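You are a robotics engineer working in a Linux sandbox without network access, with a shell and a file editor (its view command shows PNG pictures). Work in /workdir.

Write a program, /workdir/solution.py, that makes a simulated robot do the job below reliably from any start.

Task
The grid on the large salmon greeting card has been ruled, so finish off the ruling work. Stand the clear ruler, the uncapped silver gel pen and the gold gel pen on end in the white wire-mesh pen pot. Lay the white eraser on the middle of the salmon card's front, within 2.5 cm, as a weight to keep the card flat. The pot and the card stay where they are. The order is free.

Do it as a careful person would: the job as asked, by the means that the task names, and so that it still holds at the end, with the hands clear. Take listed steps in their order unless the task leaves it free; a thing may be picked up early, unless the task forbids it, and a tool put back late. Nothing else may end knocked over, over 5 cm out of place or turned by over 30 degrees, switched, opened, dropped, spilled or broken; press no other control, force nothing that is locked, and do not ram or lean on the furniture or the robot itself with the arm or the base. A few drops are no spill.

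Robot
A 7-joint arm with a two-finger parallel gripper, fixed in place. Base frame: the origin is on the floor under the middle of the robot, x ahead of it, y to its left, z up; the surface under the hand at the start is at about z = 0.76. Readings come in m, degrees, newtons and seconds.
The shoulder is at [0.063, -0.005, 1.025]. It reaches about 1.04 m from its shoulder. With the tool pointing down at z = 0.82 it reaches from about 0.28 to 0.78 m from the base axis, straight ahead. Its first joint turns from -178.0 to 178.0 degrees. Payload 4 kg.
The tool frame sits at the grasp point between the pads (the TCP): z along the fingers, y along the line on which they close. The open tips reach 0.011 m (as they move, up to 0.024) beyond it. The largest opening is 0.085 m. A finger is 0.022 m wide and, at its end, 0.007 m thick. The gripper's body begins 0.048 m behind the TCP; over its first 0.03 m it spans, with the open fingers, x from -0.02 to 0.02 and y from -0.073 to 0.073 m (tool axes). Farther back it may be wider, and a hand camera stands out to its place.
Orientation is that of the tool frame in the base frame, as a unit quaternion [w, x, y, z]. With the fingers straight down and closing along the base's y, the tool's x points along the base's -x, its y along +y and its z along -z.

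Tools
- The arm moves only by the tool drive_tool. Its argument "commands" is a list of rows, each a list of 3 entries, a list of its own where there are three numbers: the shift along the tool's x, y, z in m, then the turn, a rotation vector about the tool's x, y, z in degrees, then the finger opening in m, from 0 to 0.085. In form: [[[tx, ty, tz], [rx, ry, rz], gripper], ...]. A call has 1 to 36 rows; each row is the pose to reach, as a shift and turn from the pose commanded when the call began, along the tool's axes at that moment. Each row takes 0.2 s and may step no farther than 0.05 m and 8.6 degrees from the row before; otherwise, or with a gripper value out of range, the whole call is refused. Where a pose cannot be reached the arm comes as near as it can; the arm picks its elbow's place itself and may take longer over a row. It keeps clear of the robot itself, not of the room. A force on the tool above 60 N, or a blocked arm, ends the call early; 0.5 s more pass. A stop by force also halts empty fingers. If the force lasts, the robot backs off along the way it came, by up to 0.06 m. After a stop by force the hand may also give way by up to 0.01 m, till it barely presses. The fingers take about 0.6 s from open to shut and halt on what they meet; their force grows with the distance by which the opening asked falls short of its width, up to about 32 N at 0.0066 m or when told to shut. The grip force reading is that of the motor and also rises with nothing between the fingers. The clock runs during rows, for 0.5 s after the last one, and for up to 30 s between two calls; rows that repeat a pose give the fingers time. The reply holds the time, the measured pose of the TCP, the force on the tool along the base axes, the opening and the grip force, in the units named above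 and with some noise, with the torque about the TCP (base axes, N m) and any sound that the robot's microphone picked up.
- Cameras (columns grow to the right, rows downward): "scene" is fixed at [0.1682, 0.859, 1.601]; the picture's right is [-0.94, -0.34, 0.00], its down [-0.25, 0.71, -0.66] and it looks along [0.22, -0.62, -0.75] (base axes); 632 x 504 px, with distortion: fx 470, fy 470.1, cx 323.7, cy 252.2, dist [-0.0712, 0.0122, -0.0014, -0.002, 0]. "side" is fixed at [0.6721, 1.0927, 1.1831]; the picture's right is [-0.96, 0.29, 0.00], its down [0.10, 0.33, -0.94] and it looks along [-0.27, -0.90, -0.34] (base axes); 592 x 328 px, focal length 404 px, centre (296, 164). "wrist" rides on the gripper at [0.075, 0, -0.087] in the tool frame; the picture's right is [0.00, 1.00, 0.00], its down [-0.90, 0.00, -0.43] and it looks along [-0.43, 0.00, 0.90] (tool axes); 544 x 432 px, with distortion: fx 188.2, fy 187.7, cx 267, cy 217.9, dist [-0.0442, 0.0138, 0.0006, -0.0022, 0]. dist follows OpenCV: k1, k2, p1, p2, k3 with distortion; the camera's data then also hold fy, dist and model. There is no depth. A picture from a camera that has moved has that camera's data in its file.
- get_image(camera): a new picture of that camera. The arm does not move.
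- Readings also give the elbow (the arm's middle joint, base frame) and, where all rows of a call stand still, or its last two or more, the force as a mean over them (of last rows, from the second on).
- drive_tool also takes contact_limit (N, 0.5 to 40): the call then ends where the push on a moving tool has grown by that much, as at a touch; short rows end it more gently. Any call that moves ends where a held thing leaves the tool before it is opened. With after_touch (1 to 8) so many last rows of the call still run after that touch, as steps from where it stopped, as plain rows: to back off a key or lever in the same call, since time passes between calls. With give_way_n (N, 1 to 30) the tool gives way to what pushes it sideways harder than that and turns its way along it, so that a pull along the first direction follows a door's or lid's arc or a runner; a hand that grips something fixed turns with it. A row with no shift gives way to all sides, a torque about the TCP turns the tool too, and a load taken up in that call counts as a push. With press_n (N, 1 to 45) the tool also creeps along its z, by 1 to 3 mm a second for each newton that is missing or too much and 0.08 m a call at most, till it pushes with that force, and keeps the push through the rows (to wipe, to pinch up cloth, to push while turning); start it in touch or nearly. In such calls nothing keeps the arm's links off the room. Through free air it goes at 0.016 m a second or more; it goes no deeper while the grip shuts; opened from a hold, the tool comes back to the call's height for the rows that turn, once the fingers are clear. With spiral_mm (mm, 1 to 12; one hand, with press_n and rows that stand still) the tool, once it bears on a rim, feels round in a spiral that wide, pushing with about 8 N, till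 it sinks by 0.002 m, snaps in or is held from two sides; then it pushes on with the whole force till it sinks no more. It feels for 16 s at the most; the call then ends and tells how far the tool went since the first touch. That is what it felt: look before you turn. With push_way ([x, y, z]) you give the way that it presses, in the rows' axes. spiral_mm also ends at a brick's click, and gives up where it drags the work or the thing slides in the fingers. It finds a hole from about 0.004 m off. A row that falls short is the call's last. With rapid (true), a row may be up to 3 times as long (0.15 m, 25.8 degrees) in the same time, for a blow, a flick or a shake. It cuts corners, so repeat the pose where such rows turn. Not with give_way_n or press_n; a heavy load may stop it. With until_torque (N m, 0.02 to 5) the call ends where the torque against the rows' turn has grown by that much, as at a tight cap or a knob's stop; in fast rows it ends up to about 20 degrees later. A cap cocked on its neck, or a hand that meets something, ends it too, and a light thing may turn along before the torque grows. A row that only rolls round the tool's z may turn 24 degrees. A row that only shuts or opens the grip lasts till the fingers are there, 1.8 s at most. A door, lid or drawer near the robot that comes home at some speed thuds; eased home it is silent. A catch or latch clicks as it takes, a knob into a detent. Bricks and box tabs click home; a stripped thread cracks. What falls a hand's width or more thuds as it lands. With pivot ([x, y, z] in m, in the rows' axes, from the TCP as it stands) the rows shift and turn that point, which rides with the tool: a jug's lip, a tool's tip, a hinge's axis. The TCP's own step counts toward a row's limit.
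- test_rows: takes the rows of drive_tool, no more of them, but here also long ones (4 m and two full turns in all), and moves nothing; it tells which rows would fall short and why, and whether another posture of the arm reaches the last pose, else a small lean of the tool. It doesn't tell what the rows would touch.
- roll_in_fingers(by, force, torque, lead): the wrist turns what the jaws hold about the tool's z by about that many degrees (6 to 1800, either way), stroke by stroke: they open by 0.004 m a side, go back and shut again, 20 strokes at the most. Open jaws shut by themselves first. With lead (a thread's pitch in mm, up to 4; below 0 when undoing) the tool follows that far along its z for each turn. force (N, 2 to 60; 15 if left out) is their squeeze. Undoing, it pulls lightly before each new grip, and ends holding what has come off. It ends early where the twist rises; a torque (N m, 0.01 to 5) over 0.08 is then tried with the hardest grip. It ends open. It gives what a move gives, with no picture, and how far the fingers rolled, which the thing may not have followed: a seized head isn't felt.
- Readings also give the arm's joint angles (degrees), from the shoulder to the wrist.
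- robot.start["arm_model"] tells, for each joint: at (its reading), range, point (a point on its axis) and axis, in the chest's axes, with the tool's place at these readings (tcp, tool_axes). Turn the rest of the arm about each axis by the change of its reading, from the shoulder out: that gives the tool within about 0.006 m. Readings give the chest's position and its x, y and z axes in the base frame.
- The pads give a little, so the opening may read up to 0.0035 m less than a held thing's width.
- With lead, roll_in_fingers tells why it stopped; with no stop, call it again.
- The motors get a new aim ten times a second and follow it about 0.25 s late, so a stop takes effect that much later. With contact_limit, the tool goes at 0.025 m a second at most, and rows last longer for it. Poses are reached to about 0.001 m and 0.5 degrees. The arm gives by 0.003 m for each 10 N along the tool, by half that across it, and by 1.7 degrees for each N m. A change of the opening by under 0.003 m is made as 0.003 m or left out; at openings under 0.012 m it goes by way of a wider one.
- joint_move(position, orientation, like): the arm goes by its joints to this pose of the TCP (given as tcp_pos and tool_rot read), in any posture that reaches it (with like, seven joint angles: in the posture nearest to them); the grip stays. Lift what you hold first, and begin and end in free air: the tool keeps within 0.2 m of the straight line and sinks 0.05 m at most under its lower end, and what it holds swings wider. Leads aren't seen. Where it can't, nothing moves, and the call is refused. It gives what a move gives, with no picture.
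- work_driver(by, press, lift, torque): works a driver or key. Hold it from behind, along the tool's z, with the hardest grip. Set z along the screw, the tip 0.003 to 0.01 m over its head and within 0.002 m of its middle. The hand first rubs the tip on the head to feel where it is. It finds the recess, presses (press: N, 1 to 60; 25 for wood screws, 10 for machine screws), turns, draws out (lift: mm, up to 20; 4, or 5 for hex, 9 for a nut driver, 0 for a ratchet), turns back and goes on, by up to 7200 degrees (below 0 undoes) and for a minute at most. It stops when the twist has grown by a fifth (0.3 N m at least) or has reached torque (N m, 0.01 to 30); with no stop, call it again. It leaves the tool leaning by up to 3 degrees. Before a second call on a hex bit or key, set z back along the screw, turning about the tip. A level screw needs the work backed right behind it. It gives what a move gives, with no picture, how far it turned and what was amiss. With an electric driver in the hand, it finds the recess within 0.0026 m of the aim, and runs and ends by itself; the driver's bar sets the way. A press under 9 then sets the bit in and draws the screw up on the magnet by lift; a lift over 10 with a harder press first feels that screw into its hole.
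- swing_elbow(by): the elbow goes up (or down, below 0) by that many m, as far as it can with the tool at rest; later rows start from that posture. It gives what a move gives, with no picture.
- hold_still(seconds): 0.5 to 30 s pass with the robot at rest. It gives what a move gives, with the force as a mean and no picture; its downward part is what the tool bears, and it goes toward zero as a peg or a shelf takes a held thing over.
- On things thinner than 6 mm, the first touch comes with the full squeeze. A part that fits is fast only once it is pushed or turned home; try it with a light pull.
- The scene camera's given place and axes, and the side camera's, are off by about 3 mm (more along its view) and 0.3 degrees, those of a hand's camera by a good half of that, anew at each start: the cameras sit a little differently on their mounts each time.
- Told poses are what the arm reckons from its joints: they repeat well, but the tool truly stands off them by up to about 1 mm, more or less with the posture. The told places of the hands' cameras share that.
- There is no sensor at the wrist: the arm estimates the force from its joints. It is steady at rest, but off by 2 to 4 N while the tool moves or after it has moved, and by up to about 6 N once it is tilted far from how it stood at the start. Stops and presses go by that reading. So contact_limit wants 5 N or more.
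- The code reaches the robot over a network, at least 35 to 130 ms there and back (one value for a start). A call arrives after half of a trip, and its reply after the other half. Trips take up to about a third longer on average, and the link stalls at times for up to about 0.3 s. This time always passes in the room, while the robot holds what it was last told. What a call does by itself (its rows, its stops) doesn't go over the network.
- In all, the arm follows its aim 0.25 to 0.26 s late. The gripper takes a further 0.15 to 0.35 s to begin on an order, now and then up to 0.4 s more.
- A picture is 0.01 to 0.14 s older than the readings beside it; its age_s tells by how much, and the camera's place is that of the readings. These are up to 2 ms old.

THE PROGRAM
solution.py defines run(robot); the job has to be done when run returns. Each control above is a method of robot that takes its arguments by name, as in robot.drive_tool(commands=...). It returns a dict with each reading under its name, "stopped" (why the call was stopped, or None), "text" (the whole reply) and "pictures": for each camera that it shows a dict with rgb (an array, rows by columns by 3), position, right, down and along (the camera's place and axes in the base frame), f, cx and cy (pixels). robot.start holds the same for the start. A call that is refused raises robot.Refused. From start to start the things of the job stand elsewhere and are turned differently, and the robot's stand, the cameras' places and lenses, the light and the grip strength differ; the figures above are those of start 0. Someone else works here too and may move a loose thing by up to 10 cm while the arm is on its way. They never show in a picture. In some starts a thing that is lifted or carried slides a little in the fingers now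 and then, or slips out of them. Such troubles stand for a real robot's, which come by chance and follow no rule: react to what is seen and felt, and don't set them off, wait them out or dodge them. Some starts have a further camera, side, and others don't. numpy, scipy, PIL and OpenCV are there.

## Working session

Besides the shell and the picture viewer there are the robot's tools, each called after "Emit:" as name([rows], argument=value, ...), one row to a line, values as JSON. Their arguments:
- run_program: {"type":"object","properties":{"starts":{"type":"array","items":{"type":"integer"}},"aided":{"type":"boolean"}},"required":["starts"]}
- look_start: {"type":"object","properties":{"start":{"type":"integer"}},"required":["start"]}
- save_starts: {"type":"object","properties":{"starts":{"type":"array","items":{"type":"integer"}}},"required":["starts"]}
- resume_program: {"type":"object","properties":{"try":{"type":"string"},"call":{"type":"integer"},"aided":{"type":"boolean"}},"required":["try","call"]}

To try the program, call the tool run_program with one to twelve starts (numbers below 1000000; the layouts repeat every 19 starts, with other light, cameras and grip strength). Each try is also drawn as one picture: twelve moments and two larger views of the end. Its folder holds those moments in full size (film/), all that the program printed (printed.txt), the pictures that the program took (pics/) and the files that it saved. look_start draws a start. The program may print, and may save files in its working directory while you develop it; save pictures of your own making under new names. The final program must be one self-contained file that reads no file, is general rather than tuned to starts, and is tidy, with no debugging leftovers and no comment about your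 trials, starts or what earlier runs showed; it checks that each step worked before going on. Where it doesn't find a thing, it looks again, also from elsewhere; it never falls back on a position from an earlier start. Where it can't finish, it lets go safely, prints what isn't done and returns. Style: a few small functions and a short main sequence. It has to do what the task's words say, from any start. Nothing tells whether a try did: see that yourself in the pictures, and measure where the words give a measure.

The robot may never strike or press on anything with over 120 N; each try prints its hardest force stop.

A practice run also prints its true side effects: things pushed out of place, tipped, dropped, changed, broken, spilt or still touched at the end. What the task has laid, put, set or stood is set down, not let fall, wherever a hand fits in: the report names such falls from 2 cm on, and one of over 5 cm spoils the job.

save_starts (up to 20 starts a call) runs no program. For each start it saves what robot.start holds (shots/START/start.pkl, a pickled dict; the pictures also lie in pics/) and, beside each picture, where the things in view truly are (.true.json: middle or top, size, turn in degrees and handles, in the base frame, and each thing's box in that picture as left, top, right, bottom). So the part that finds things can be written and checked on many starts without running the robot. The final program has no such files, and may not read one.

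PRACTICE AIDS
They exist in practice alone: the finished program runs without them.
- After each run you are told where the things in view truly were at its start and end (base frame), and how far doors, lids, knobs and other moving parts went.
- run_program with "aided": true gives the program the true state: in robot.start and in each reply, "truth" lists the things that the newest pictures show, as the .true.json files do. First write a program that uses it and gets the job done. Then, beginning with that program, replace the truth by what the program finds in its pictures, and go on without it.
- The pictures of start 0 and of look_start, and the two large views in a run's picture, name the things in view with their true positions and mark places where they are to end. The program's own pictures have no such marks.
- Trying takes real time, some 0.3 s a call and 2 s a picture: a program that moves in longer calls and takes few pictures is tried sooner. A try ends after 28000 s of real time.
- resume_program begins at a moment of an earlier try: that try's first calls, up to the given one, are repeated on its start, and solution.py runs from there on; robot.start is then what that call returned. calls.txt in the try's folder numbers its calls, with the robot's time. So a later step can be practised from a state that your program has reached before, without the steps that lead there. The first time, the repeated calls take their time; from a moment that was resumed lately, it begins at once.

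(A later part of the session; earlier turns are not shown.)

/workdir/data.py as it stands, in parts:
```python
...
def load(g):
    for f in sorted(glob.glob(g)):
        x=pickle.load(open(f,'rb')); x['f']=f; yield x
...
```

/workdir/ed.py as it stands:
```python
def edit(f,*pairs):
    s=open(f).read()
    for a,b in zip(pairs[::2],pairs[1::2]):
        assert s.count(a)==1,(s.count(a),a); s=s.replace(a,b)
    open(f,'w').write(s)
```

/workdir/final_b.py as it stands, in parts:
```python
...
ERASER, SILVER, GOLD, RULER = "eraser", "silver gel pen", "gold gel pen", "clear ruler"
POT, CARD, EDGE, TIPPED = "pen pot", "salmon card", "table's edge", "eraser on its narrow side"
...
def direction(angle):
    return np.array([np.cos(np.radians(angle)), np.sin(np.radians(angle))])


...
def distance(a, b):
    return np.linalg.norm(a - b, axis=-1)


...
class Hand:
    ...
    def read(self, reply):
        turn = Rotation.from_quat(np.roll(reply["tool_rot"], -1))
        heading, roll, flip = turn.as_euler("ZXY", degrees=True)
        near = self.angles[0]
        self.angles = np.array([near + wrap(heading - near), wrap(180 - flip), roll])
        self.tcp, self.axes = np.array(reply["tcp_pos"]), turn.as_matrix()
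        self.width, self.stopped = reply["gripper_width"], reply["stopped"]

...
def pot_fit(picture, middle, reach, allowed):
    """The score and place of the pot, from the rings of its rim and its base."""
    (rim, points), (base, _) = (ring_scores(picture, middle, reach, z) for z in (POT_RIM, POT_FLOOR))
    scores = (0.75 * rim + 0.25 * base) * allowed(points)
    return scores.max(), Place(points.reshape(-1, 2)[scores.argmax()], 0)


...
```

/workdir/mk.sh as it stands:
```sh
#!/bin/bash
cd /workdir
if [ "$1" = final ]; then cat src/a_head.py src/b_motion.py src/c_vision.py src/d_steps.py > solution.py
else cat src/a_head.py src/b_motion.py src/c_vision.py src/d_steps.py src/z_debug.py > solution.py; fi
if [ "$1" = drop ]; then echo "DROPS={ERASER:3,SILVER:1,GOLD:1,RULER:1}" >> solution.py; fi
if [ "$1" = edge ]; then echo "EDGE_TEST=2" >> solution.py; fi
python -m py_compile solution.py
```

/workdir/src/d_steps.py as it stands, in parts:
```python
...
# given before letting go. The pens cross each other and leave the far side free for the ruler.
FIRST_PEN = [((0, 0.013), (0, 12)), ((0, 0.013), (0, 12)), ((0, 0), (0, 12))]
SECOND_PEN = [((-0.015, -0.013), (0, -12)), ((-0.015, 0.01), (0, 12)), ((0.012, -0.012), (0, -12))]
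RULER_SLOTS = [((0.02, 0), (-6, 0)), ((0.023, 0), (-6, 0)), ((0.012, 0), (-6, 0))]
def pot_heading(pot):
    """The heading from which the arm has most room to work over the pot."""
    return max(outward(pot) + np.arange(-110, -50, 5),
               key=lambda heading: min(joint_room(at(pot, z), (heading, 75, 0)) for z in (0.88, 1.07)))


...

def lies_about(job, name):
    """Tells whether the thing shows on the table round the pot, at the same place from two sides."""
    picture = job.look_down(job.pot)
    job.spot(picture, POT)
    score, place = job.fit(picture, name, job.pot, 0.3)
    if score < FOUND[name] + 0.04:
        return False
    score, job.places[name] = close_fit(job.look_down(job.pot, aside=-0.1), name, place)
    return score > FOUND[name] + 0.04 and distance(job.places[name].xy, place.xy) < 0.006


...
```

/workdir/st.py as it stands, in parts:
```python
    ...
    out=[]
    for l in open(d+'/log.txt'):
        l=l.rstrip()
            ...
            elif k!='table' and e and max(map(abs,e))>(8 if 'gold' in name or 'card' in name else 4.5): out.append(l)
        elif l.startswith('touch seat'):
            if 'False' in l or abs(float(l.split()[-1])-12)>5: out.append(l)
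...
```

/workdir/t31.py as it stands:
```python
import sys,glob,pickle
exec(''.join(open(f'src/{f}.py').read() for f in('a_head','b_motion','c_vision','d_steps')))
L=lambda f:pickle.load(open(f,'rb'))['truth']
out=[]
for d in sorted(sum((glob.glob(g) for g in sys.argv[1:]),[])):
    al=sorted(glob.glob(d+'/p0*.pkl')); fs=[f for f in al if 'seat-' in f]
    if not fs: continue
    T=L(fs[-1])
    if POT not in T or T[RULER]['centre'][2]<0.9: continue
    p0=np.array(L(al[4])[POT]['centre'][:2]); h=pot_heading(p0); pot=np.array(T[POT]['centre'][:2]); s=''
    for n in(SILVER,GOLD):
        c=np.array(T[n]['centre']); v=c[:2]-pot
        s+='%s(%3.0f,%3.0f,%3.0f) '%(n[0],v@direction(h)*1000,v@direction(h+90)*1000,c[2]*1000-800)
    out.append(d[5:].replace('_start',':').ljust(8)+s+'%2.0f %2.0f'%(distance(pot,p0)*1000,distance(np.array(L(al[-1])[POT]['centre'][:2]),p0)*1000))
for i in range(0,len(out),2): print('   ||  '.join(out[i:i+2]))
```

```bash
cd /workdir && cat runs/032_start321/pics/013_wrist.json; cat > t32.py <<'E'
import sys,glob,json
exec(open('final_b.py').read())
d=sys.argv[1]; p0=np.array([float(x) for x in sys.argv[2:4]])
for f in sorted(glob.glob(d+'/pics/*_wrist.json')):
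    j=json.load(open(f)); p={k:(np.array(v) if isinstance(v,list) else v) for k,v in j.items()}
    p['rgb']=cv2.imread(f[:-4]+'png')[:,:,::-1]; p['opening']=0.03
    s,pl=pot_fit(p,p0,0.05,lambda x:np.ones(x.shape[:-1],bool))
    if s>0.25: print(f[-14:-11],'%.2f'%s,((pl.xy-p0)*1000).round(),p['position'].round(2))
E
python t32.py runs/032_start321 0.467 0.264; tail -n +72 runs/032_start321/calls.txt | tr '\n' ';'
```

```text
{"position": [0.5355, 0.1686, 1.1306], "right": [0.9193, 0.3936, 0.0064], "down": [0.3936, -0.9192, 0.0085], "along": [0.0093, -0.0053, -1.0], "f": 188.2, "cx": 267.0, "cy": 217.9, "fy": 187.7, "dist": [-0.0442, 0.0138, 0.0006, -0.0022, 0], "model": "radial", "age_s": 0.017}005 0.57 [0. 2.] [0.52 0.19 1.13]
010 0.58 [0. 2.] [0.57 0.16 1.13]
013 0.63 [0. 2.] [0.54 0.17 1.13]
015 0.66 [0. 2.] [0.6  0.06 1.13]
017 0.42 [0. 0.] [0.5  0.31 1.13]
039 0.65 [0. 2.] [0.6  0.06 1.13]
041 0.43 [0. 0.] [0.5  0.31 1.13]
072 0.72 [0. 2.] [0.52 0.27 1.13]
092 0.67 [0. 2.] [0.5  0.34 1.09]
094 0.60 [0. 2.] [0.5  0.34 1.09]
096 0.59 [0. 2.] [0.51 0.34 1.1 ]
117 0.75 [0. 2.] [0.54 0.17 1.13]
119 0.68 [0. 2.] [0.49 0.08 1.13]
135 0.63 [0. 0.] [0.5  0.34 1.09]
137 0.62 [0. 0.] [0.5  0.34 1.09]
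139 0.65 [0. 0.] [0.51 0.34 1.09]
144 0.27 [0. 2.] [0.33 0.31 1.01]
146 0.30 [-2.  2.] [0.33 0.32 1.02]
159 0.71 [0. 2.] [0.54 0.17 1.13]
161 0.35 [0. 2.] [0.39 0.32 1.13]
193 0.35 [0. 2.] [0.39 0.32 1.13]
206 0.61 [0. 0.] [0.51 0.34 1.11]
208 0.58 [0. 2.] [0.52 0.33 1.11]
210 0.48 [0. 0.] [0.53 0.33 1.12]
229 0.65 [12.  4.] [0.54 0.17 1.17]
231 0.61 [14.  6.] [0.6  0.06 1.17]
72 147.8 s drive_tool;73 150.6 s drive_tool;74 150.7 s get_image;75 151.6 s drive_tool;76 151.7 s get_image;77 152.7 s drive_tool;78 152.8 s get_image;79 156.7 s drive_tool;80 156.7 s get_image;81 157.5 s drive_tool;82 157.6 s get_image;83 158.6 s drive_tool;84 158.7 s get_image;85 160.0 s drive_tool;86 166.4 s drive_tool;87 172.4 s drive_tool;88 173.8 s drive_tool;89 175.4 s drive_tool;90 177.2 s drive_tool;91 178.1 s drive_tool;92 181.5 s drive_tool;93 183.5 s drive_tool;94 185.2 s joint_move;95 185.3 s get_image;96 190.6 s joint_move;97 190.7 s get_image;98 194.1 s drive_tool;99 198.3 s drive_tool;100 200.1 s drive_tool;101 200.2 s get_image;102 203.0 s drive_tool;103 205.3 s drive_tool;104 206.1 s drive_tool;105 208.6 s drive_tool;106 208.7 s get_image;107 209.8 s drive_tool;108 212.1 s drive_tool;109 214.9 s drive_tool;110 217.7 s drive_tool;111 217.8 s get_image;112 218.6 s drive_tool;113 218.7 s get_image;114 219.5 s drive_tool;115 219.6 s get_image;116 223.3 s drive_tool;117 223.4 s get_image;118 224.2 s drive_tool;119 224.2 s get_image;120 225.2 s drive_tool;121 225.3 s get_image;122 226.6 s drive_tool;123 233.0 s drive_tool;124 238.8 s drive_tool;125 240.1 s drive_tool;126 241.7 s drive_tool;127 243.5 s drive_tool;128 244.5 s drive_tool;129 247.6 s drive_tool;130 249.6 s drive_tool;131 251.7 s joint_move;132 251.8 s get_image;133 257.1 s joint_move;134 257.2 s get_image;135 260.9 s drive_tool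;136 262.9 s drive_tool;137 264.6 s drive_tool;138 264.7 s get_image;139 269.5 s drive_tool;140 270.9 s drive_tool;141 274.5 s drive_tool;142 281.2 s drive_tool;143 283.0 s drive_tool;144 283.1 s get_image;145 288.2 s drive_tool;146 289.6 s drive_tool;147 291.0 s drive_tool;148 292.9 s drive_tool;149 293.0 s get_image;150 297.9 s drive_tool;151 299.8 s drive_tool;152 302.9 s drive_tool;153 303.7 s drive_tool;154 306.1 s drive_tool;155 308.4 s drive_tool;156 310.0 s drive_tool;157 311.2 s drive_tool;158 312.4 s drive_tool;159 313.8 s drive_tool;160 315.6 s drive_tool;161 330.1 s joint_move;162 330.2 s get_image;163 334.0 s drive_tool;164 339.3 s drive_tool;165 341.1 s drive_tool;166 341.2 s get_image;167 345.7 s drive_tool;168 348.3 s drive_tool;169 348.4 s get_image;170 350.2 s drive_tool;171 352.8 s drive_tool;172 355.6 s drive_tool;173 358.4 s drive_tool;174 358.4 s get_image;175 359.2 s drive_tool;176 359.3 s get_image;177 360.3 s drive_tool;178 360.4 s get_image;179 364.4 s drive_tool;180 364.5 s get_image;181 365.3 s drive_tool;182 365.4 s get_image;183 366.2 s drive_tool;184 366.3 s get_image;185 367.6 s drive_tool;186 374.1 s drive_tool;187 379.6 s drive_tool;188 380.6 s drive_tool;189 382.2 s drive_tool;190 384.0 s drive_tool;191 385.1 s drive_tool;192 388.1 s drive_tool;193 389.7 s drive_tool;194 392.0 s joint_move;195 392.1 s get_image;196 398.4 s joint_move;197 398.5 s get_image;
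```

```bash
cd /workdir && ls runs/032_start321/pics | tail -24 | grep png; python - <<'E'
import cv2,numpy as np,glob
d='runs/032_start321/pics/'
ims=[]
for n in ('117','159','206','229'):
    ims.append(cv2.imread(d+n+'_wrist.png'))
fs=sorted(glob.glob(d+'2[12]*_wrist.png'))
for f in fs[1:3]: ims.append(cv2.imread(f))
m=np.vstack([np.hstack(ims[:3]),np.hstack(ims[3:6])])
cv2.imwrite('v/a.png',m); print(fs)
E
```

```text
178_wrist.png
193_wrist.png
197_wrist.png
201_wrist.png
206_wrist.png
208_wrist.png
210_wrist.png
212_wrist.png
214_wrist.png
216_wrist.png
229_wrist.png
231_wrist.png
['runs/032_start321/pics/210_wrist.png', 'runs/032_start321/pics/212_wrist.png', 'runs/032_start321/pics/214_wrist.png', 'runs/032_start321/pics/216_wrist.png', 'runs/032_start321/pics/229_wrist.png']
```

View /workdir/v/a.png

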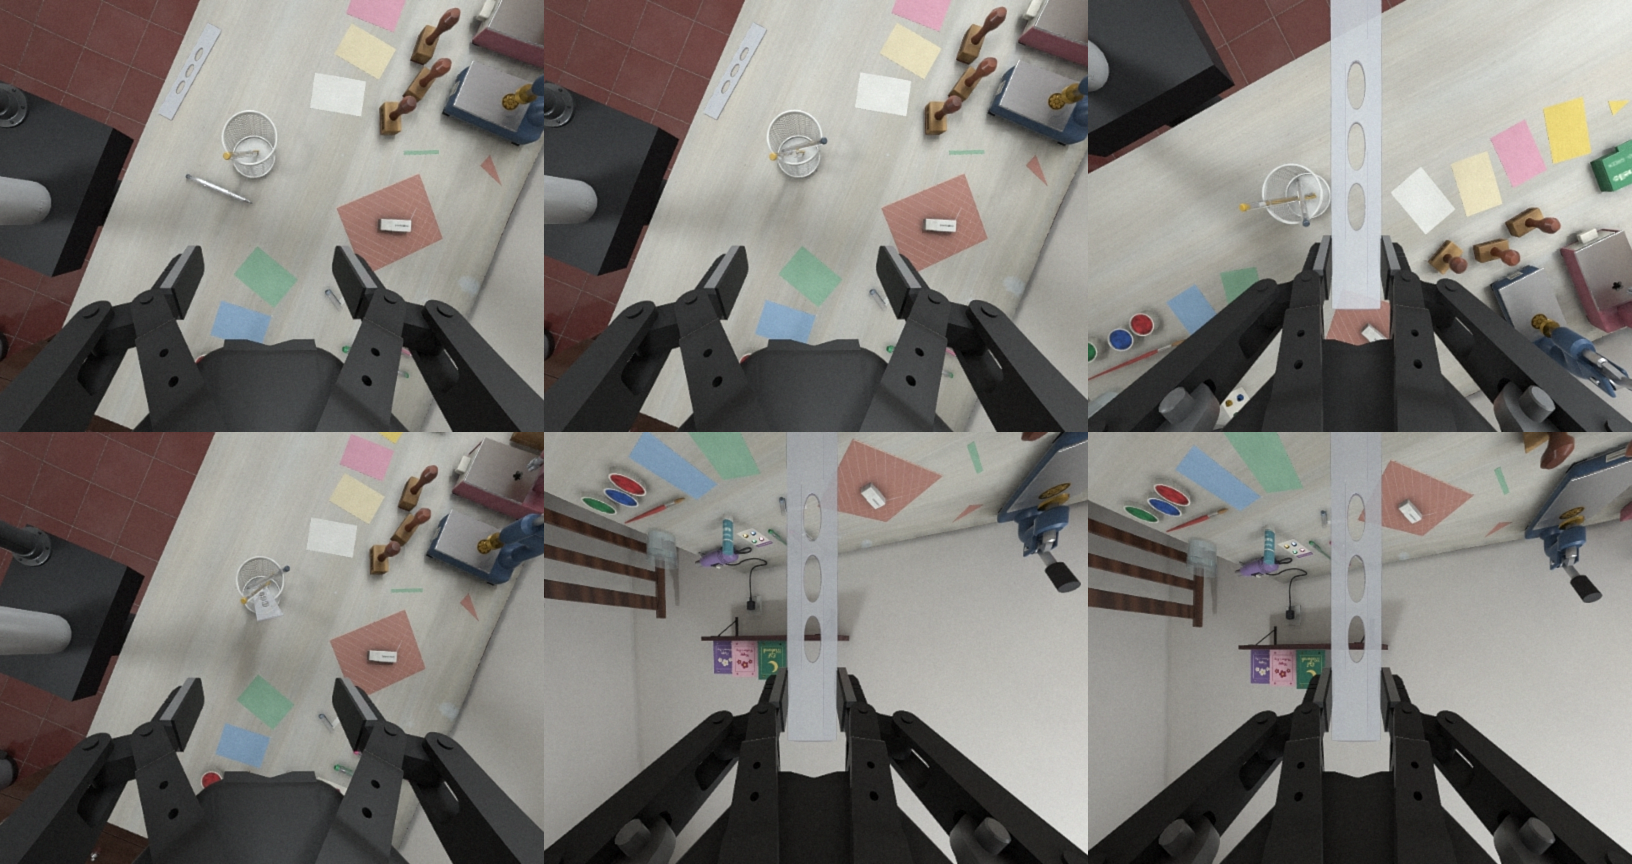

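```bash
cd /workdir && ls runs | sed 's/_start.*//' | uniq -c | tr '\n' ';'; python t31.py 'runs/02*' 'runs/030*' 2>&1 | tail -50
```

```text
      1 002;      1 003;      1 004;      1 005;      1 006;      1 007;      1 008;      1 009;      1 010;      1 011;      6 012;      7 013;      2 014;      6 015;      8 016;      7 020;      5 021;      1 022;      8 023;      6 024;      5 025;      2 026;      3 027;      4 028;     10 029;      3 030;      2 031;     10 032;020:13  s( -3,-21, 31) g( -4, 10, 26)  0  0   ||  020:16  s( -3,-19, 30) g( -3, 11, 25)  0  1
020:19  s(  2,-21, 31) g(-25,  2, 33)  0  0   ||  020:200 s( -3,-21, 31) g(-24,  7, 33)  0  0
020:209 s(  4,-17, 30) g( -2, 10, 26)  0  0   ||  020:221 s( -0,-25, 33) g( -1, 11, 28)  0  0
020:234 s(  7,-18, 31) g(-25,  7, 33)  0  0   ||  021:114 s( -1,-17, 29) g(-25,  3, 33)  0  0
021:115 s( -3, -9, 24) g( 68, 63,-27)  0  0   ||  021:116 s(  3,-17, 29) g(-26,  2, 33)  0  0
023:112 s( -1,  7, 22) g(  6,-17, 32)  0  0   ||  023:114 s( -0, -8, 24) g( -6, 12, 26)  0  0
023:15  s( -2,-19, 30) g(-24,  8, 33)  0  0   ||  023:28  s( -1,  9, 22) g(  3,-19, 33)  0  0
023:34  s(  4,-20, 31) g(-25,  5, 33)  0  0   ||  023:47  s( -2,  7, 22) g(  3,-19, 33)  0  0
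023:53  s(  3,-20, 31) g( -5,  9, 26)  0  0   ||  023:9   s(  2,  6, 22) g(  5,-18, 33)  0  0
024:20  s( -0, -8, 24) g(-26, -7, 34)  0  0   ||  024:25  s(  9, -2, 22) g(  0,  8, 25)  0  8
024:27  s( -5,-20, 31) g(-24,  5, 33)  0  1   ||  024:31  s( 43,-131,-40) g( -7,-17, 31)  0  0
024:36  s( -1,  8, 22) g( -4,-16, 30)  0  0   ||  028:22  s(-117, 81,-36) g(-268,159,-35)  0  0
028:26  s(-252,104,-36) g(-549,123,-35)  0  0   ||  028:33  s(-175, 65,-36) g(-543,196,-35)  0  0
028:35  s(-74,140,-36) g(-225,217,-35)  0  0   ||  030:305 s( -2,-21, 31) g(-26,  3, 33)  0  0
030:306 s(  6, -5, 24) g(-25,  8, 33)  0 23   ||  030:313 s( -4,  7, 22) g(  5,-16, 32)  0  0
```

```bash
cd /workdir && rm -rf src_v3 && cp -r src src_v3 && PYTHONPATH=. python - <<'E'
from ed import edit
edit('src/d_steps.py',
'''FIRST_PEN = [((0, 0.013), (0, 12)), ((0, 0.013), (0, 12)), ((0, 0), (0, 12))]
SECOND_PEN = [((-0.015, -0.013), (0, -12)), ((-0.015, 0.01), (0, 12)), ((0.012, -0.012), (0, -12))]''',
'''FIRST_PEN = [((0, -0.004), (0, 12)), ((0, -0.004), (0, 12)), ((0, 0.005), (0, 12))]
SECOND_PEN = [((0.005, 0.009), (5, -11)), ((-0.012, 0.012), (5, 11)), ((0.012, -0.012), (0, -12))]''')
E
./mk.sh; cat > t33.py <<'E'
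import sys,glob,pickle
exec(''.join(open(f'src/{f}.py').read() for f in('a_head','b_motion','c_vision','d_steps')))
L=lambda f:pickle.load(open(f,'rb'))['truth']
for d in sorted(sum((glob.glob(g) for g in sys.argv[1:]),[])):
    al=sorted(glob.glob(d+'/p[0-9]*.pkl')); fs=[f for f in al if 'lies_about' in f]
    T0=L(al[4]); p0=np.array(T0[POT]['centre'][:2]); h=pot_heading(p0); s=''; last=None
    for f in fs:
        T=L(f); pot=np.array(T[POT]['centre'][:2]); q=''
        for n in(SILVER,GOLD,RULER):
            c=np.array(T[n]['centre']); v=c[:2]-pot
            if c[2]>0.8 and np.hypot(*v)<0.06: q+='%s(%3.0f,%3.0f,%2.0f)'%(n[0],v@direction(h)*1000,v@direction(h+90)*1000,c[2]*1000-800)
        q+=' %2.0f | '%(distance(pot,p0)*1000)
        if q!=last: s+=q
        last=q
    log=open(d+'/log.txt').read()
    print(d[5:].replace('_start',':').ljust(8),s,'seats',log.count('touch seat'),'setb',log.count('SETBACK'))
E
python t33.py 'runs/023*' 'runs/024*' 'runs/030*'
```

```text
023:112  g(  4,-18,33)  0 | s( -1,  7,22)g(  6,-17,32)  0 | s( -3,  8,22)g( 10,-11,30)c( 33, -1,61)  0 |  seats 3 setb 0
023:114  s( -2, -8,24)  0 | s( -0, -8,24)g( -6, 12,26)  0 | s( -2, -8,24)g( -8, 13,26)c( 32, -3,59)  0 |  seats 3 setb 0
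023:15   s( -2,-19,30)  0 | s( -2,-19,30)g(-24,  8,33)  0 | s( -5,-12,25)g(-27,  7,33)c( 29, -0,56)  0 |  seats 3 setb 0
023:28   g(  2,-20,34)  0 | s( -1,  9,22)g(  3,-19,33)  0 | s( -1,  9,22)g(  3,-19,33)c( 33, -0,68)  0 |  seats 3 setb 1
023:34   s(  4,-20,31)  0 | s(  4,-20,31)g(-25,  5,33)  0 | s(  4,-20,31)g(-24,  6,33)c( 32,  1,69)  0 |  seats 3 setb 1
023:47   g(  1,-21,34)  0 | s( -2,  7,22)g(  3,-19,34)  0 | s( -2,  7,22)g(  3,-19,33)c( 33,  1,69)  0 |  seats 3 setb 0
023:53   s(  3,-21,31)  0 | s(  3,-20,31)g( -5,  9,26)  0 | s(  3,-18,30)g( -7, 10,26)c( 33, -3,63)  0 |  seats 3 setb 2
023:9    g(  3,-19,33)  0 | s(  2,  6,22)g(  5,-18,33)  0 | s(  0,  7,22)g(  5,-18,33)c( 33,  1,69)  0 |  seats 3 setb 0
024:20   s( -2,-21,31)  0 | s( -4, -8,25)g(-27, -6,34)c( 32, -4,59)  0 |  seats 2 setb 7
024:22   s( -5,-20,31)  0 | s( -2,-19,30)g( -1,  9,25)  0 |  seats 3 setb 15
024:25   s(  6, -3,22)  0 | s(  6, -3,22)g( -4,  8,26)  0 | s( 18, -6,25)g( -2,  8,25)c( 17,  6,69)  8 |  seats 3 setb 3
024:27   s( -5,-19,31)  0 | s( -5,-20,31)g(-24,  5,33)  0 | s( -5,-19,31)g(-25,  6,33)c( 31,  1,69)  1 |  seats 3 setb 8
024:31   g( -7,-17,31)  0 | g( -7,-17,31)c( 33, -2,68)  0 |  seats 2 setb 11
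024:36   g(-11,-14,30)  0 | s( -1,  8,22)g( -4,-16,30)  0 | s( -1,  8,22)g( -4,-16,30)c( 33, -0,69)  0 |  seats 3 setb 3
030:305  s( -2,-21,31)  0 | s( -2,-21,31)g(-26,  3,33)  0 | s( -2,-21,31)g(-26,  3,33)c( 31, -4,69)  0 |  seats 3 setb 1
030:306  s(  6, -5,24)  0 | s(  6, -5,24)g(-25,  8,33)  0 | s(  3, -9,25)g(-17, 13,29)c( 28, 10,57) 23 |  seats 3 setb 1
030:313  g(  3,-18,32)  0 | s( -4,  7,22)g(  5,-16,32)  0 | s( -4,  7,22)g(  5,-16,32)c( 33, -1,69)  0 |  seats 3 setb 1
```

Emit:
run_program(starts=[340,341,342,343,344,345,346,347,348,349], aided=true)

```text
start 340: the program ran to its end; ended at 437 s after 216 calls; force stops 0; side effects: none; picture: runs/033_start340/film.png
truly, at the start (base frame, m): clear ruler middle [0.279, 0.378, 0.761], turned -96.0 degrees; pen pot middle [0.467, 0.264, 0.809], turned -173.0 degrees; silver gel pen middle [0.43, 0.18, 0.764], turned -90.0 degrees; gold gel pen middle [0.43, 0.35, 0.765], turned -90.0 degrees; eraser middle [0.496, 0.478, 0.766], turned -90.0 degrees; card front top [0.771, 0.25, 0.767], turned -90.0 degrees
truly, at the end (base frame, m): clear ruler middle [0.497, 0.249, 0.868], turned -25.0 degrees; pen pot middle [0.467, 0.264, 0.809], turned -173.0 degrees; silver gel pen middle [0.455, 0.242, 0.832], turned -35.0 degrees; gold gel pen middle [0.466, 0.274, 0.827], turned 37.0 degrees; eraser middle [0.775, 0.249, 0.767], turned -161.0 degrees; card front top [0.772, 0.25, 0.761], turned -90.0 degrees; glue stick cap middle [0.695, -0.075, 0.835], turned -90.0 degrees; glue stick middle [0.695, -0.075, 0.801], turned -90.0 degrees; green note card middle [0.58, 0.055, 0.76], turned -107.0 degrees; blue note card middle [0.572, -0.055, 0.76], turned -85.0 degrees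; grey pen cap middle [0.721, 0.066, 0.765], turned 60.0 degrees; white card offcut middle [0.745, 0.085, 0.76], turned -15.0 degrees; red paint pan middle [0.54, -0.15, 0.766], turned -90.0 degrees; green finished card cover middle [0.912, -0.115, 1.13], turned to 55.0 degrees (shut 1.0, open 178.0); green pen cap middle [0.802, -0.017, 0.766], turned 89.0 degrees; blue stick-on gem middle [0.776, -0.071, 0.763], turned -90.0 degrees
truly, parts that move: heat tool switch slides from 0 (shut) to 13 (open) mm: 0 at the start, 0 to 0 on the way, 0 at the end; card cover turns from 0 (shut) to 178 (open) degrees: 4.9 at the start, -0 to 4.9 on the way, 0.3 at the end; embossing press lever turns from 0 (shut) to 50 (open) degrees: -0 at the start, -0 to -0 on the way, -0 at the end; green finished card cover turns from 1 (shut) to 178 (open) degrees: 55 at the start, 55 to 55 on the way, 55 at the end
Setback: the silver gel pen could not be made out in the fingers.
Done.
t 436.4 pictures 57

start 341: the program ran to its end; ended at 339 s after 164 calls; force stops 0; side effects: none; picture: runs/033_start341/film.png
truly, at the start (base frame, m): clear ruler middle [0.259, 0.432, 0.761], turned -97.0 degrees; pen pot middle [0.345, 0.176, 0.809], turned 174.0 degrees; silver gel pen middle [0.38, 0.28, 0.764], turned -90.0 degrees; gold gel pen middle [0.38, 0.45, 0.765], turned -90.0 degrees; eraser middle [0.386, 0.589, 0.766], turned -90.0 degrees; card front top [0.721, 0.35, 0.767], turned -90.0 degrees
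truly, at the end (base frame, m): clear ruler middle [0.37, 0.154, 0.868], turned -40.0 degrees; pen pot middle [0.345, 0.176, 0.809], turned 174.0 degrees; silver gel pen middle [0.334, 0.155, 0.833], turned -159.0 degrees; gold gel pen middle [0.354, 0.199, 0.833], turned -129.0 degrees; eraser middle [0.727, 0.349, 0.767], turned -153.0 degrees; card front top [0.722, 0.35, 0.761], turned -90.0 degrees; glue stick cap middle [0.645, 0.025, 0.835], turned -90.0 degrees; glue stick middle [0.645, 0.025, 0.801], turned -90.0 degrees; green finished card cover middle [0.862, -0.015, 1.13], turned to 55.0 degrees (shut 1.0, open 178.0); green note card middle [0.53, 0.155, 0.76], turned -107.0 degrees; grey pen cap middle [0.671, 0.166, 0.765], turned 60.0 degrees; gold pen cap middle [0.354, 0.212, 0.882], turned -131.0 degrees; blue note card middle [0.522, 0.045, 0.76], turned -85.0 degrees; white card offcut middle [0.695, 0.185, 0.76], turned -15.0 degrees; green pen cap middle [0.752, 0.083, 0.766], turned 89.0 degrees; blue stick-on gem middle [0.726, 0.029, 0.763], turned -90.0 degrees
truly, parts that move: heat tool switch slides from 0 (shut) to 13 (open) mm: 0 at the start, 0 to 0 on the way, 0 at the end; card cover turns from 0 (shut) to 178 (open) degrees: 4.9 at the start, -0 to 4.9 on the way, 0.4 at the end; green finished card cover turns from 1 (shut) to 178 (open) degrees: 55 at the start, 55 to 55 on the way, 55 at the end
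Done.
t 338.7 pictures 44

start 342: the program ran to its end; ended at 335 s after 164 calls; force stops 0; side effects: none; picture: runs/033_start342/film.png
truly, at the start (base frame, m): clear ruler middle [0.223, 0.459, 0.761], turned -91.0 degrees; pen pot middle [0.374, 0.073, 0.809], turned 32.0 degrees; silver gel pen middle [0.38, 0.28, 0.764], turned -90.0 degrees; gold gel pen middle [0.38, 0.45, 0.765], turned -90.0 degrees; eraser middle [0.438, 0.584, 0.766], turned -90.0 degrees; card front top [0.721, 0.35, 0.767], turned -90.0 degrees
truly, at the end (base frame, m): clear ruler middle [0.391, 0.045, 0.869], turned -59.0 degrees; pen pot middle [0.374, 0.073, 0.809], turned 32.0 degrees; silver gel pen middle [0.352, 0.06, 0.833], turned -118.0 degrees; gold gel pen middle [0.39, 0.092, 0.833], turned -147.0 degrees; eraser middle [0.725, 0.349, 0.767], turned -152.0 degrees; card front top [0.722, 0.35, 0.761], turned -90.0 degrees; glue stick cap middle [0.645, 0.025, 0.835], turned -90.0 degrees; gold pen cap middle [0.393, 0.105, 0.882], turned -150.0 degrees; glue stick middle [0.645, 0.025, 0.801], turned -90.0 degrees; green finished card cover middle [0.862, -0.015, 1.13], turned to 55.0 degrees (shut 1.0, open 178.0); green note card middle [0.53, 0.155, 0.76], turned -107.0 degrees; grey pen cap middle [0.671, 0.166, 0.765], turned 60.0 degrees; blue note card middle [0.522, 0.045, 0.76], turned -85.0 degrees; white card offcut middle [0.695, 0.185, 0.76], turned -15.0 degrees; green pen cap middle [0.752, 0.083, 0.766], turned 89.0 degrees; blue stick-on gem middle [0.726, 0.029, 0.763], turned -90.0 degrees
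truly, parts that move: heat tool switch slides from 0 (shut) to 13 (open) mm: 0 at the start, 0 to 0 on the way, 0 at the end; card cover turns from 0 (shut) to 178 (open) degrees: 4.9 at the start, -0 to 4.9 on the way, 0.4 at the end; green finished card cover turns from 1 (shut) to 178 (open) degrees: 55 at the start, 55 to 55 on the way, 55 at the end
Done.
t 334.8 pictures 44

start 343: the program ran to its end; ended at 358 s after 170 calls; force stops 0; side effects: none; picture: runs/033_start343/film.png
truly, at the start (base frame, m): clear ruler middle [0.256, 0.353, 0.761], turned -99.0 degrees; pen pot middle [0.402, 0.03, 0.809], turned 172.0 degrees; silver gel pen middle [0.38, 0.28, 0.764], turned -90.0 degrees; gold gel pen middle [0.38, 0.45, 0.765], turned -90.0 degrees; eraser middle [0.444, 0.583, 0.766], turned -90.0 degrees; card front top [0.721, 0.35, 0.767], turned -90.0 degrees
truly, at the end (base frame, m): clear ruler middle [0.416, -0.001, 0.866], turned -66.0 degrees; pen pot middle [0.402, 0.03, 0.809], turned 172.0 degrees; silver gel pen middle [0.377, 0.025, 0.834], turned -136.0 degrees; gold gel pen middle [0.418, 0.049, 0.833], turned -157.0 degrees; eraser middle [0.726, 0.351, 0.767], turned -152.0 degrees; card front top [0.722, 0.35, 0.761], turned -90.0 degrees; glue stick cap middle [0.645, 0.025, 0.835], turned -90.0 degrees; gold pen cap middle [0.423, 0.061, 0.882], turned -160.0 degrees; glue stick middle [0.645, 0.025, 0.801], turned -90.0 degrees; green finished card cover middle [0.862, -0.015, 1.13], turned to 55.0 degrees (shut 1.0, open 178.0); green note card middle [0.53, 0.155, 0.76], turned -107.0 degrees; grey pen cap middle [0.671, 0.166, 0.765], turned 60.0 degrees; blue note card middle [0.522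, 0.045, 0.76], turned -85.0 degrees; white card offcut middle [0.695, 0.185, 0.76], turned -15.0 degrees; green pen cap middle [0.752, 0.083, 0.766], turned 89.0 degrees; blue stick-on gem middle [0.726, 0.029, 0.763], turned -90.0 degrees
truly, parts that move: heat tool switch slides from 0 (shut) to 13 (open) mm: 0 at the start, 0 to 0 on the way, 0 at the end; card cover turns from 0 (shut) to 178 (open) degrees: 4.9 at the start, -0 to 4.9 on the way, 0.4 at the end; embossing press lever turns from 0 (shut) to 50 (open) degrees: -0 at the start, -0 to -0 on the way, -0 at the end; green finished card cover turns from 1 (shut) to 178 (open) degrees: 55 at the start, 55 to 55 on the way, 55 at the end
Done.
t 358.3 pictures 46

start 344: the program ran to its end; ended at 337 s after 163 calls; force stops 0; side effects: none; picture: runs/033_start344/film.png
truly, at the start (base frame, m): clear ruler middle [0.43, 0.326, 0.761], turned -6.0 degrees; pen pot middle [0.397, 0.044, 0.809], turned -50.0 degrees; silver gel pen middle [0.38, 0.23, 0.764], turned -90.0 degrees; gold gel pen middle [0.38, 0.4, 0.765], turned -90.0 degrees; eraser middle [0.376, 0.539, 0.766], turned -90.0 degrees; card front top [0.721, 0.3, 0.767], turned -90.0 degrees
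truly, at the end (base frame, m): clear ruler middle [0.411, 0.015, 0.869], turned 117.0 degrees; pen pot middle [0.397, 0.044, 0.809], turned -50.0 degrees; silver gel pen middle [0.375, 0.033, 0.833], turned 177.0 degrees; gold gel pen middle [0.413, 0.063, 0.833], turned -152.0 degrees; eraser middle [0.724, 0.299, 0.767], turned -156.0 degrees; card front top [0.722, 0.3, 0.761], turned -90.0 degrees; glue stick cap middle [0.645, -0.025, 0.835], turned -90.0 degrees; gold pen cap middle [0.417, 0.075, 0.882], turned -155.0 degrees; glue stick middle [0.645, -0.025, 0.801], turned -90.0 degrees; grey pen cap middle [0.671, 0.116, 0.765], turned 60.0 degrees; green note card middle [0.53, 0.105, 0.76], turned -107.0 degrees; green finished card cover middle [0.862, -0.065, 1.13], turned to 55.0 degrees (shut 1.0, open 178.0); blue note card middle [0.522, -0.005, 0.76], turned -85.0 degrees; white card offcut middle [0.695, 0.135, 0.76], turned -15.0 degrees; green pen cap middle [0.752, 0.033, 0.766], turned 89.0 degrees; blue stick-on gem middle [0.726, -0.021, 0.763], turned -90.0 degrees
truly, parts that move: heat tool switch slides from 0 (shut) to 13 (open) mm: 0 at the start, 0 to 0 on the way, 0 at the end; card cover turns from 0 (shut) to 178 (open) degrees: 4.9 at the start, -0 to 4.9 on the way, 0.3 at the end; green finished card cover turns from 1 (shut) to 178 (open) degrees: 55 at the start, 55 to 55 on the way, 55 at the end
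Done.
t 337.3 pictures 44

start 345: the program ran to its end; ended at 400 s after 202 calls; force stops 0; side effects: none; picture: runs/033_start345/film.png
truly, at the start (base frame, m): clear ruler middle [0.244, 0.449, 0.761], turned 108.0 degrees; pen pot middle [0.362, 0.039, 0.809], turned -110.0 degrees; silver gel pen middle [0.38, 0.18, 0.764], turned -90.0 degrees; gold gel pen middle [0.38, 0.35, 0.765], turned -90.0 degrees; eraser middle [0.422, 0.46, 0.766], turned -90.0 degrees; card front top [0.721, 0.25, 0.767], turned -90.0 degrees; glue stick cap middle [0.645, -0.075, 0.835], turned -90.0 degrees; blue note card middle [0.522, -0.055, 0.76], turned -85.0 degrees; green note card middle [0.53, 0.055, 0.76], turned -107.0 degrees; glue stick middle [0.645, -0.075, 0.801], turned -90.0 degrees; red paint pan middle [0.49, -0.15, 0.766], turned -90.0 degrees; blue paint pan middle [0.498, -0.203, 0.766], turned -90.0 degrees; art brush middle [0.55, -0.21, 0.765], turned 86.0 degrees; grey pen cap middle [0.671, 0.066, 0.765], turned 60.0 degrees; white card offcut middle [0.695, 0.085, 0.76], turned -15.0 degrees; green paint pan middle [0.487, -0.275, 0.766], turned -90.0 degrees
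truly, at the end (base frame, m): clear ruler middle [0.377, 0.01, 0.869], turned 118.0 degrees; pen pot middle [0.362, 0.038, 0.809], turned -110.0 degrees; silver gel pen middle [0.341, 0.025, 0.833], turned -137.0 degrees; gold gel pen middle [0.378, 0.056, 0.833], turned -151.0 degrees; eraser middle [0.724, 0.248, 0.767], turned -159.0 degrees; card front top [0.722, 0.25, 0.761], turned -90.0 degrees; glue stick cap middle [0.645, -0.075, 0.835], turned -90.0 degrees; gold pen cap middle [0.382, 0.07, 0.882], turned -155.0 degrees; glue stick middle [0.645, -0.075, 0.801], turned -90.0 degrees; grey pen cap middle [0.671, 0.066, 0.765], turned 60.0 degrees; green note card middle [0.53, 0.055, 0.76], turned -107.0 degrees; green finished card cover middle [0.862, -0.115, 1.13], turned to 55.0 degrees (shut 1.0, open 178.0); white card offcut middle [0.695, 0.085, 0.76], turned -15.0 degrees; blue note card middle [0.522, -0.055, 0.76], turned -85.0 degrees; green pen cap middle [0.752, -0.017, 0.766], turned 89.0 degrees; pink pen cap middle [0.777, 0.031, 0.766], turned 84.0 degrees
truly, parts that move: heat tool switch slides from 0 (shut) to 13 (open) mm: 0 at the start, 0 to 0 on the way, 0 at the end; card cover turns from 0 (shut) to 178 (open) degrees: 4.9 at the start, -0 to 4.9 on the way, 0.4 at the end; embossing press lever turns from 0 (shut) to 50 (open) degrees: -0 at the start, -0 to -0 on the way, -0 at the end; green finished card cover turns from 1 (shut) to 178 (open) degrees: 55 at the start, 55 to 55 on the way, 55 at the end
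Setback: the move was stopped in row 7: the held thing left the tool; the commanded pose is now the measured one.
Setback: the move was stopped in row 5: the held thing left the tool; the commanded pose is now the measured one.
Done.
t 399.9 pictures 52

start 346: the program ran to its end; ended at 367 s after 181 calls; force stops 0; side effects: none; picture: runs/033_start346/film.png
truly, at the start (base frame, m): clear ruler middle [0.326, 0.339, 0.761], turned 2.0 degrees; pen pot middle [0.42, 0.068, 0.809], turned 143.0 degrees; silver gel pen middle [0.43, 0.28, 0.764], turned -90.0 degrees; gold gel pen middle [0.43, 0.45, 0.765], turned -90.0 degrees; eraser middle [0.453, 0.576, 0.766], turned -90.0 degrees; card front top [0.771, 0.35, 0.767], turned -90.0 degrees
truly, at the end (base frame, m): clear ruler middle [0.435, 0.04, 0.869], turned 119.0 degrees; pen pot middle [0.42, 0.068, 0.809], turned 143.0 degrees; silver gel pen middle [0.398, 0.056, 0.834], turned -135.0 degrees; gold gel pen middle [0.402, 0.087, 0.833], turned -148.0 degrees; eraser middle [0.774, 0.348, 0.767], turned -153.0 degrees; card front top [0.772, 0.35, 0.761], turned -90.0 degrees; glue stick cap middle [0.695, 0.025, 0.835], turned -90.0 degrees; gold pen cap middle [0.388, 0.09, 0.882], turned -145.0 degrees; glue stick middle [0.695, 0.025, 0.801], turned -90.0 degrees; blue note card middle [0.572, 0.045, 0.76], turned -85.0 degrees; green note card middle [0.58, 0.155, 0.76], turned -107.0 degrees; grey pen cap middle [0.721, 0.166, 0.765], turned 60.0 degrees; red paint pan middle [0.54, -0.05, 0.766], turned -90.0 degrees; green finished card cover middle [0.912, -0.015, 1.13], turned to 55.0 degrees (shut 1.0, open 178.0); white card offcut middle [0.745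, 0.185, 0.76], turned -15.0 degrees; art brush middle [0.6, -0.11, 0.765], turned 86.0 degrees
truly, parts that move: heat tool switch slides from 0 (shut) to 13 (open) mm: 0 at the start, 0 to 0 on the way, 0 at the end; card cover turns from 0 (shut) to 178 (open) degrees: 4.9 at the start, -0 to 4.9 on the way, 0.3 at the end; green finished card cover turns from 1 (shut) to 178 (open) degrees: 55 at the start, 55 to 55 on the way, 55 at the end
Done.
t 366.9 pictures 50

start 347: the program ran to its end; ended at 348 s after 172 calls; force stops 0; side effects: none; picture: runs/033_start347/film.png
truly, at the start (base frame, m): clear ruler middle [0.271, 0.339, 0.761], turned 90.0 degrees; pen pot middle [0.316, 0.022, 0.809], turned -167.0 degrees; silver gel pen middle [0.38, 0.28, 0.764], turned -90.0 degrees; gold gel pen middle [0.38, 0.45, 0.765], turned -90.0 degrees; eraser middle [0.375, 0.552, 0.766], turned -90.0 degrees; card front top [0.721, 0.35, 0.767], turned -90.0 degrees
truly, at the end (base frame, m): clear ruler middle [0.327, -0.01, 0.866], turned 107.0 degrees; pen pot middle [0.316, 0.022, 0.809], turned -167.0 degrees; silver gel pen middle [0.291, 0.016, 0.833], turned -126.0 degrees; gold gel pen middle [0.335, 0.039, 0.833], turned -157.0 degrees; eraser middle [0.725, 0.348, 0.767], turned -152.0 degrees; card front top [0.722, 0.35, 0.761], turned -90.0 degrees; glue stick cap middle [0.645, 0.025, 0.835], turned -90.0 degrees; glue stick middle [0.645, 0.025, 0.801], turned -90.0 degrees; green finished card cover middle [0.862, -0.015, 1.13], turned to 55.0 degrees (shut 1.0, open 178.0); green note card middle [0.53, 0.155, 0.76], turned -107.0 degrees; gold pen cap middle [0.34, 0.051, 0.882], turned -160.0 degrees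; grey pen cap middle [0.671, 0.166, 0.765], turned 60.0 degrees; blue note card middle [0.522, 0.045, 0.76], turned -85.0 degrees; white card offcut middle [0.695, 0.185, 0.76], turned -15.0 degrees; green pen cap middle [0.752, 0.083, 0.766], turned 89.0 degrees; blue stick-on gem middle [0.726, 0.029, 0.763], turned -90.0 degrees
truly, parts that move: heat tool switch slides from 0 (shut) to 13 (open) mm: 0 at the start, 0 to 0 on the way, 0 at the end; card cover turns from 0 (shut) to 178 (open) degrees: 4.9 at the start, -0 to 4.9 on the way, 0.3 at the end; green finished card cover turns from 1 (shut) to 178 (open) degrees: 55 at the start, 55 to 55 on the way, 55 at the end
Done.
t 348.3 pictures 47

start 348: the program ran to its end; ended at 332 s after 163 calls; force stops 0; side effects: none; picture: runs/033_start348/film.png
truly, at the start (base frame, m): clear ruler middle [0.322, 0.48, 0.761], turned -13.0 degrees; pen pot middle [0.344, 0.051, 0.809], turned -33.0 degrees; silver gel pen middle [0.43, 0.23, 0.764], turned -90.0 degrees; gold gel pen middle [0.43, 0.4, 0.765], turned -90.0 degrees; eraser middle [0.49, 0.528, 0.766], turned -90.0 degrees; card front top [0.771, 0.3, 0.767], turned -90.0 degrees; gold pen cap middle [0.483, 0.399, 0.766], turned -90.0 degrees
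truly, at the end (base frame, m): clear ruler middle [0.36, 0.022, 0.868], turned 118.0 degrees; pen pot middle [0.344, 0.051, 0.809], turned -33.0 degrees; silver gel pen middle [0.321, 0.04, 0.834], turned -127.0 degrees; gold gel pen middle [0.363, 0.067, 0.833], turned -154.0 degrees; eraser middle [0.774, 0.298, 0.767], turned -157.0 degrees; card front top [0.772, 0.3, 0.761], turned -90.0 degrees; glue stick cap middle [0.695, -0.025, 0.835], turned -90.0 degrees; gold pen cap middle [0.368, 0.078, 0.883], turned -156.0 degrees; glue stick middle [0.695, -0.025, 0.801], turned -90.0 degrees; green note card middle [0.58, 0.105, 0.76], turned -107.0 degrees; blue note card middle [0.572, -0.005, 0.76], turned -85.0 degrees; grey pen cap middle [0.721, 0.116, 0.765], turned 60.0 degrees; red paint pan middle [0.54, -0.1, 0.766], turned -90.0 degrees; white card offcut middle [0.745, 0.135, 0.76], turned -15.0 degrees; green finished card cover middle [0.912, -0.065, 1.13], turned to 55.0 degrees (shut 1.0, open 178.0); blue stick-on gem middle [0.776, -0.021, 0.763], turned -90.0 degrees
truly, parts that move: heat tool switch slides from 0 (shut) to 13 (open) mm: 0 at the start, 0 to 0 on the way, 0 at the end; card cover turns from 0 (shut) to 178 (open) degrees: 4.9 at the start, -0 to 4.9 on the way, 0.4 at the end; green finished card cover turns from 1 (shut) to 178 (open) degrees: 55 at the start, 55 to 55 on the way, 55 at the end
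Done.
t 332.1 pictures 44

start 349: the program ran to its end; ended at 358 s after 170 calls; force stops 0; side effects: none; picture: runs/033_start349/film.png
truly, at the start (base frame, m): clear ruler middle [0.313, 0.345, 0.761], turned 1.0 degrees; pen pot middle [0.353, 0.009, 0.809], turned -77.0 degrees; silver gel pen middle [0.38, 0.28, 0.764], turned -90.0 degrees; gold gel pen middle [0.38, 0.45, 0.765], turned -90.0 degrees; eraser middle [0.43, 0.58, 0.766], turned -90.0 degrees; card front top [0.721, 0.35, 0.767], turned -90.0 degrees; gold pen cap middle [0.433, 0.449, 0.766], turned -90.0 degrees
truly, at the end (base frame, m): clear ruler middle [0.363, -0.023, 0.868], turned 106.0 degrees; pen pot middle [0.353, 0.009, 0.809], turned -77.0 degrees; silver gel pen middle [0.328, 0.003, 0.834], turned -136.0 degrees; gold gel pen middle [0.374, 0.022, 0.833], turned -163.0 degrees; eraser middle [0.723, 0.349, 0.767], turned -152.0 degrees; card front top [0.722, 0.35, 0.761], turned -90.0 degrees; glue stick cap middle [0.645, 0.025, 0.835], turned -90.0 degrees; glue stick middle [0.645, 0.025, 0.801], turned -90.0 degrees; gold pen cap middle [0.381, 0.033, 0.882], turned -166.0 degrees; green note card middle [0.53, 0.155, 0.76], turned -107.0 degrees; green finished card cover middle [0.862, -0.015, 1.13], turned to 55.0 degrees (shut 1.0, open 178.0); grey pen cap middle [0.671, 0.166, 0.765], turned 60.0 degrees; blue note card middle [0.522, 0.045, 0.76], turned -85.0 degrees; white card offcut middle [0.695, 0.185, 0.76], turned -15.0 degrees; green pen cap middle [0.752, 0.083, 0.766], turned 89.0 degrees; blue stick-on gem middle [0.726, 0.029, 0.763], turned -90.0 degrees
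truly, parts that move: heat tool switch slides from 0 (shut) to 13 (open) mm: 0 at the start, 0 to 0 on the way, 0 at the end; card cover turns from 0 (shut) to 178 (open) degrees: 4.9 at the start, -0 to 4.9 on the way, 0.4 at the end; embossing press lever turns from 0 (shut) to 50 (open) degrees: -0 at the start, -0 to -0 on the way, -0 at the end; green ink pad lid turns from 0 (shut) to 115 (open) degrees: -0 at the start, -0 to -0 on the way, -0 at the end; green finished card cover turns from 1 (shut) to 178 (open) degrees: 55 at the start, 55 to 55 on the way, 55 at the end
Done.
t 358.0 pictures 45
```

```bash
cd /workdir && python t33.py 'runs/033*'
```

```text
033:340  s(  2,-25,32)  0 | s(  2,-25,32)g( -4,  8,27)  0 | s( -1,-25,32)g( -5,  8,27)c( 34,  0,68)  0 |  seats 3 setb 1
033:341  s(  4,-23,33)  0 | s(  4,-23,33)g( -7, 24,33)  0 | s(  4,-23,33)g( -7, 24,33)c( 33, -2,68)  0 |  seats 3 setb 0
033:342  s( -1,-26,33)  0 | s( -1,-26,33)g( -7, 24,33)  0 | s( -1,-26,33)g( -7, 24,33)c( 33, -1,69)  0 |  seats 3 setb 0
033:343  s( -5,-25,34)  0 | s( -5,-25,34)g( -9, 23,33)  0 | s( -6,-25,34)g(-10, 23,33)c( 34, -0,66)  0 |  seats 3 setb 0
033:344  s( -0,-25,33)  0 | s( -0,-25,33)g( -9, 23,33)  0 | s( -0,-25,33)g( -9, 23,33)c( 32, -1,69)  0 |  seats 3 setb 0
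033:345  s(  2,-25,33)  0 | s(  2,-25,33)g( -9, 22,33)  0 | s(  2,-25,33)g( -9, 22,33)c( 32,  0,69)  1 |  seats 3 setb 2
033:346  s( -1,-25,34)  0 | s( -1,-25,34)g(-25, -5,33)  0 | s( -1,-25,34)g(-26, -6,33)c( 32, -1,69)  0 |  seats 5 setb 0
033:347  s( -3,-26,33)  0 | s( -3,-26,33)g(-10, 24,33)  0 | s( -3,-26,33)g(-10, 24,33)c( 34, -1,66)  0 |  seats 4 setb 0
033:348  s(  0,-25,34)  0 | s(  0,-25,34)g( -6, 24,33)  0 | s(  0,-25,34)g( -6, 24,33)c( 33,  2,68)  0 |  seats 3 setb 0
033:349  s( -1,-26,34)  0 | s( -1,-26,34)g( -6, 24,33)  0 | s( -1,-26,34)g( -6, 24,33)c( 34,  0,68)  0 |  seats 3 setb 0
```

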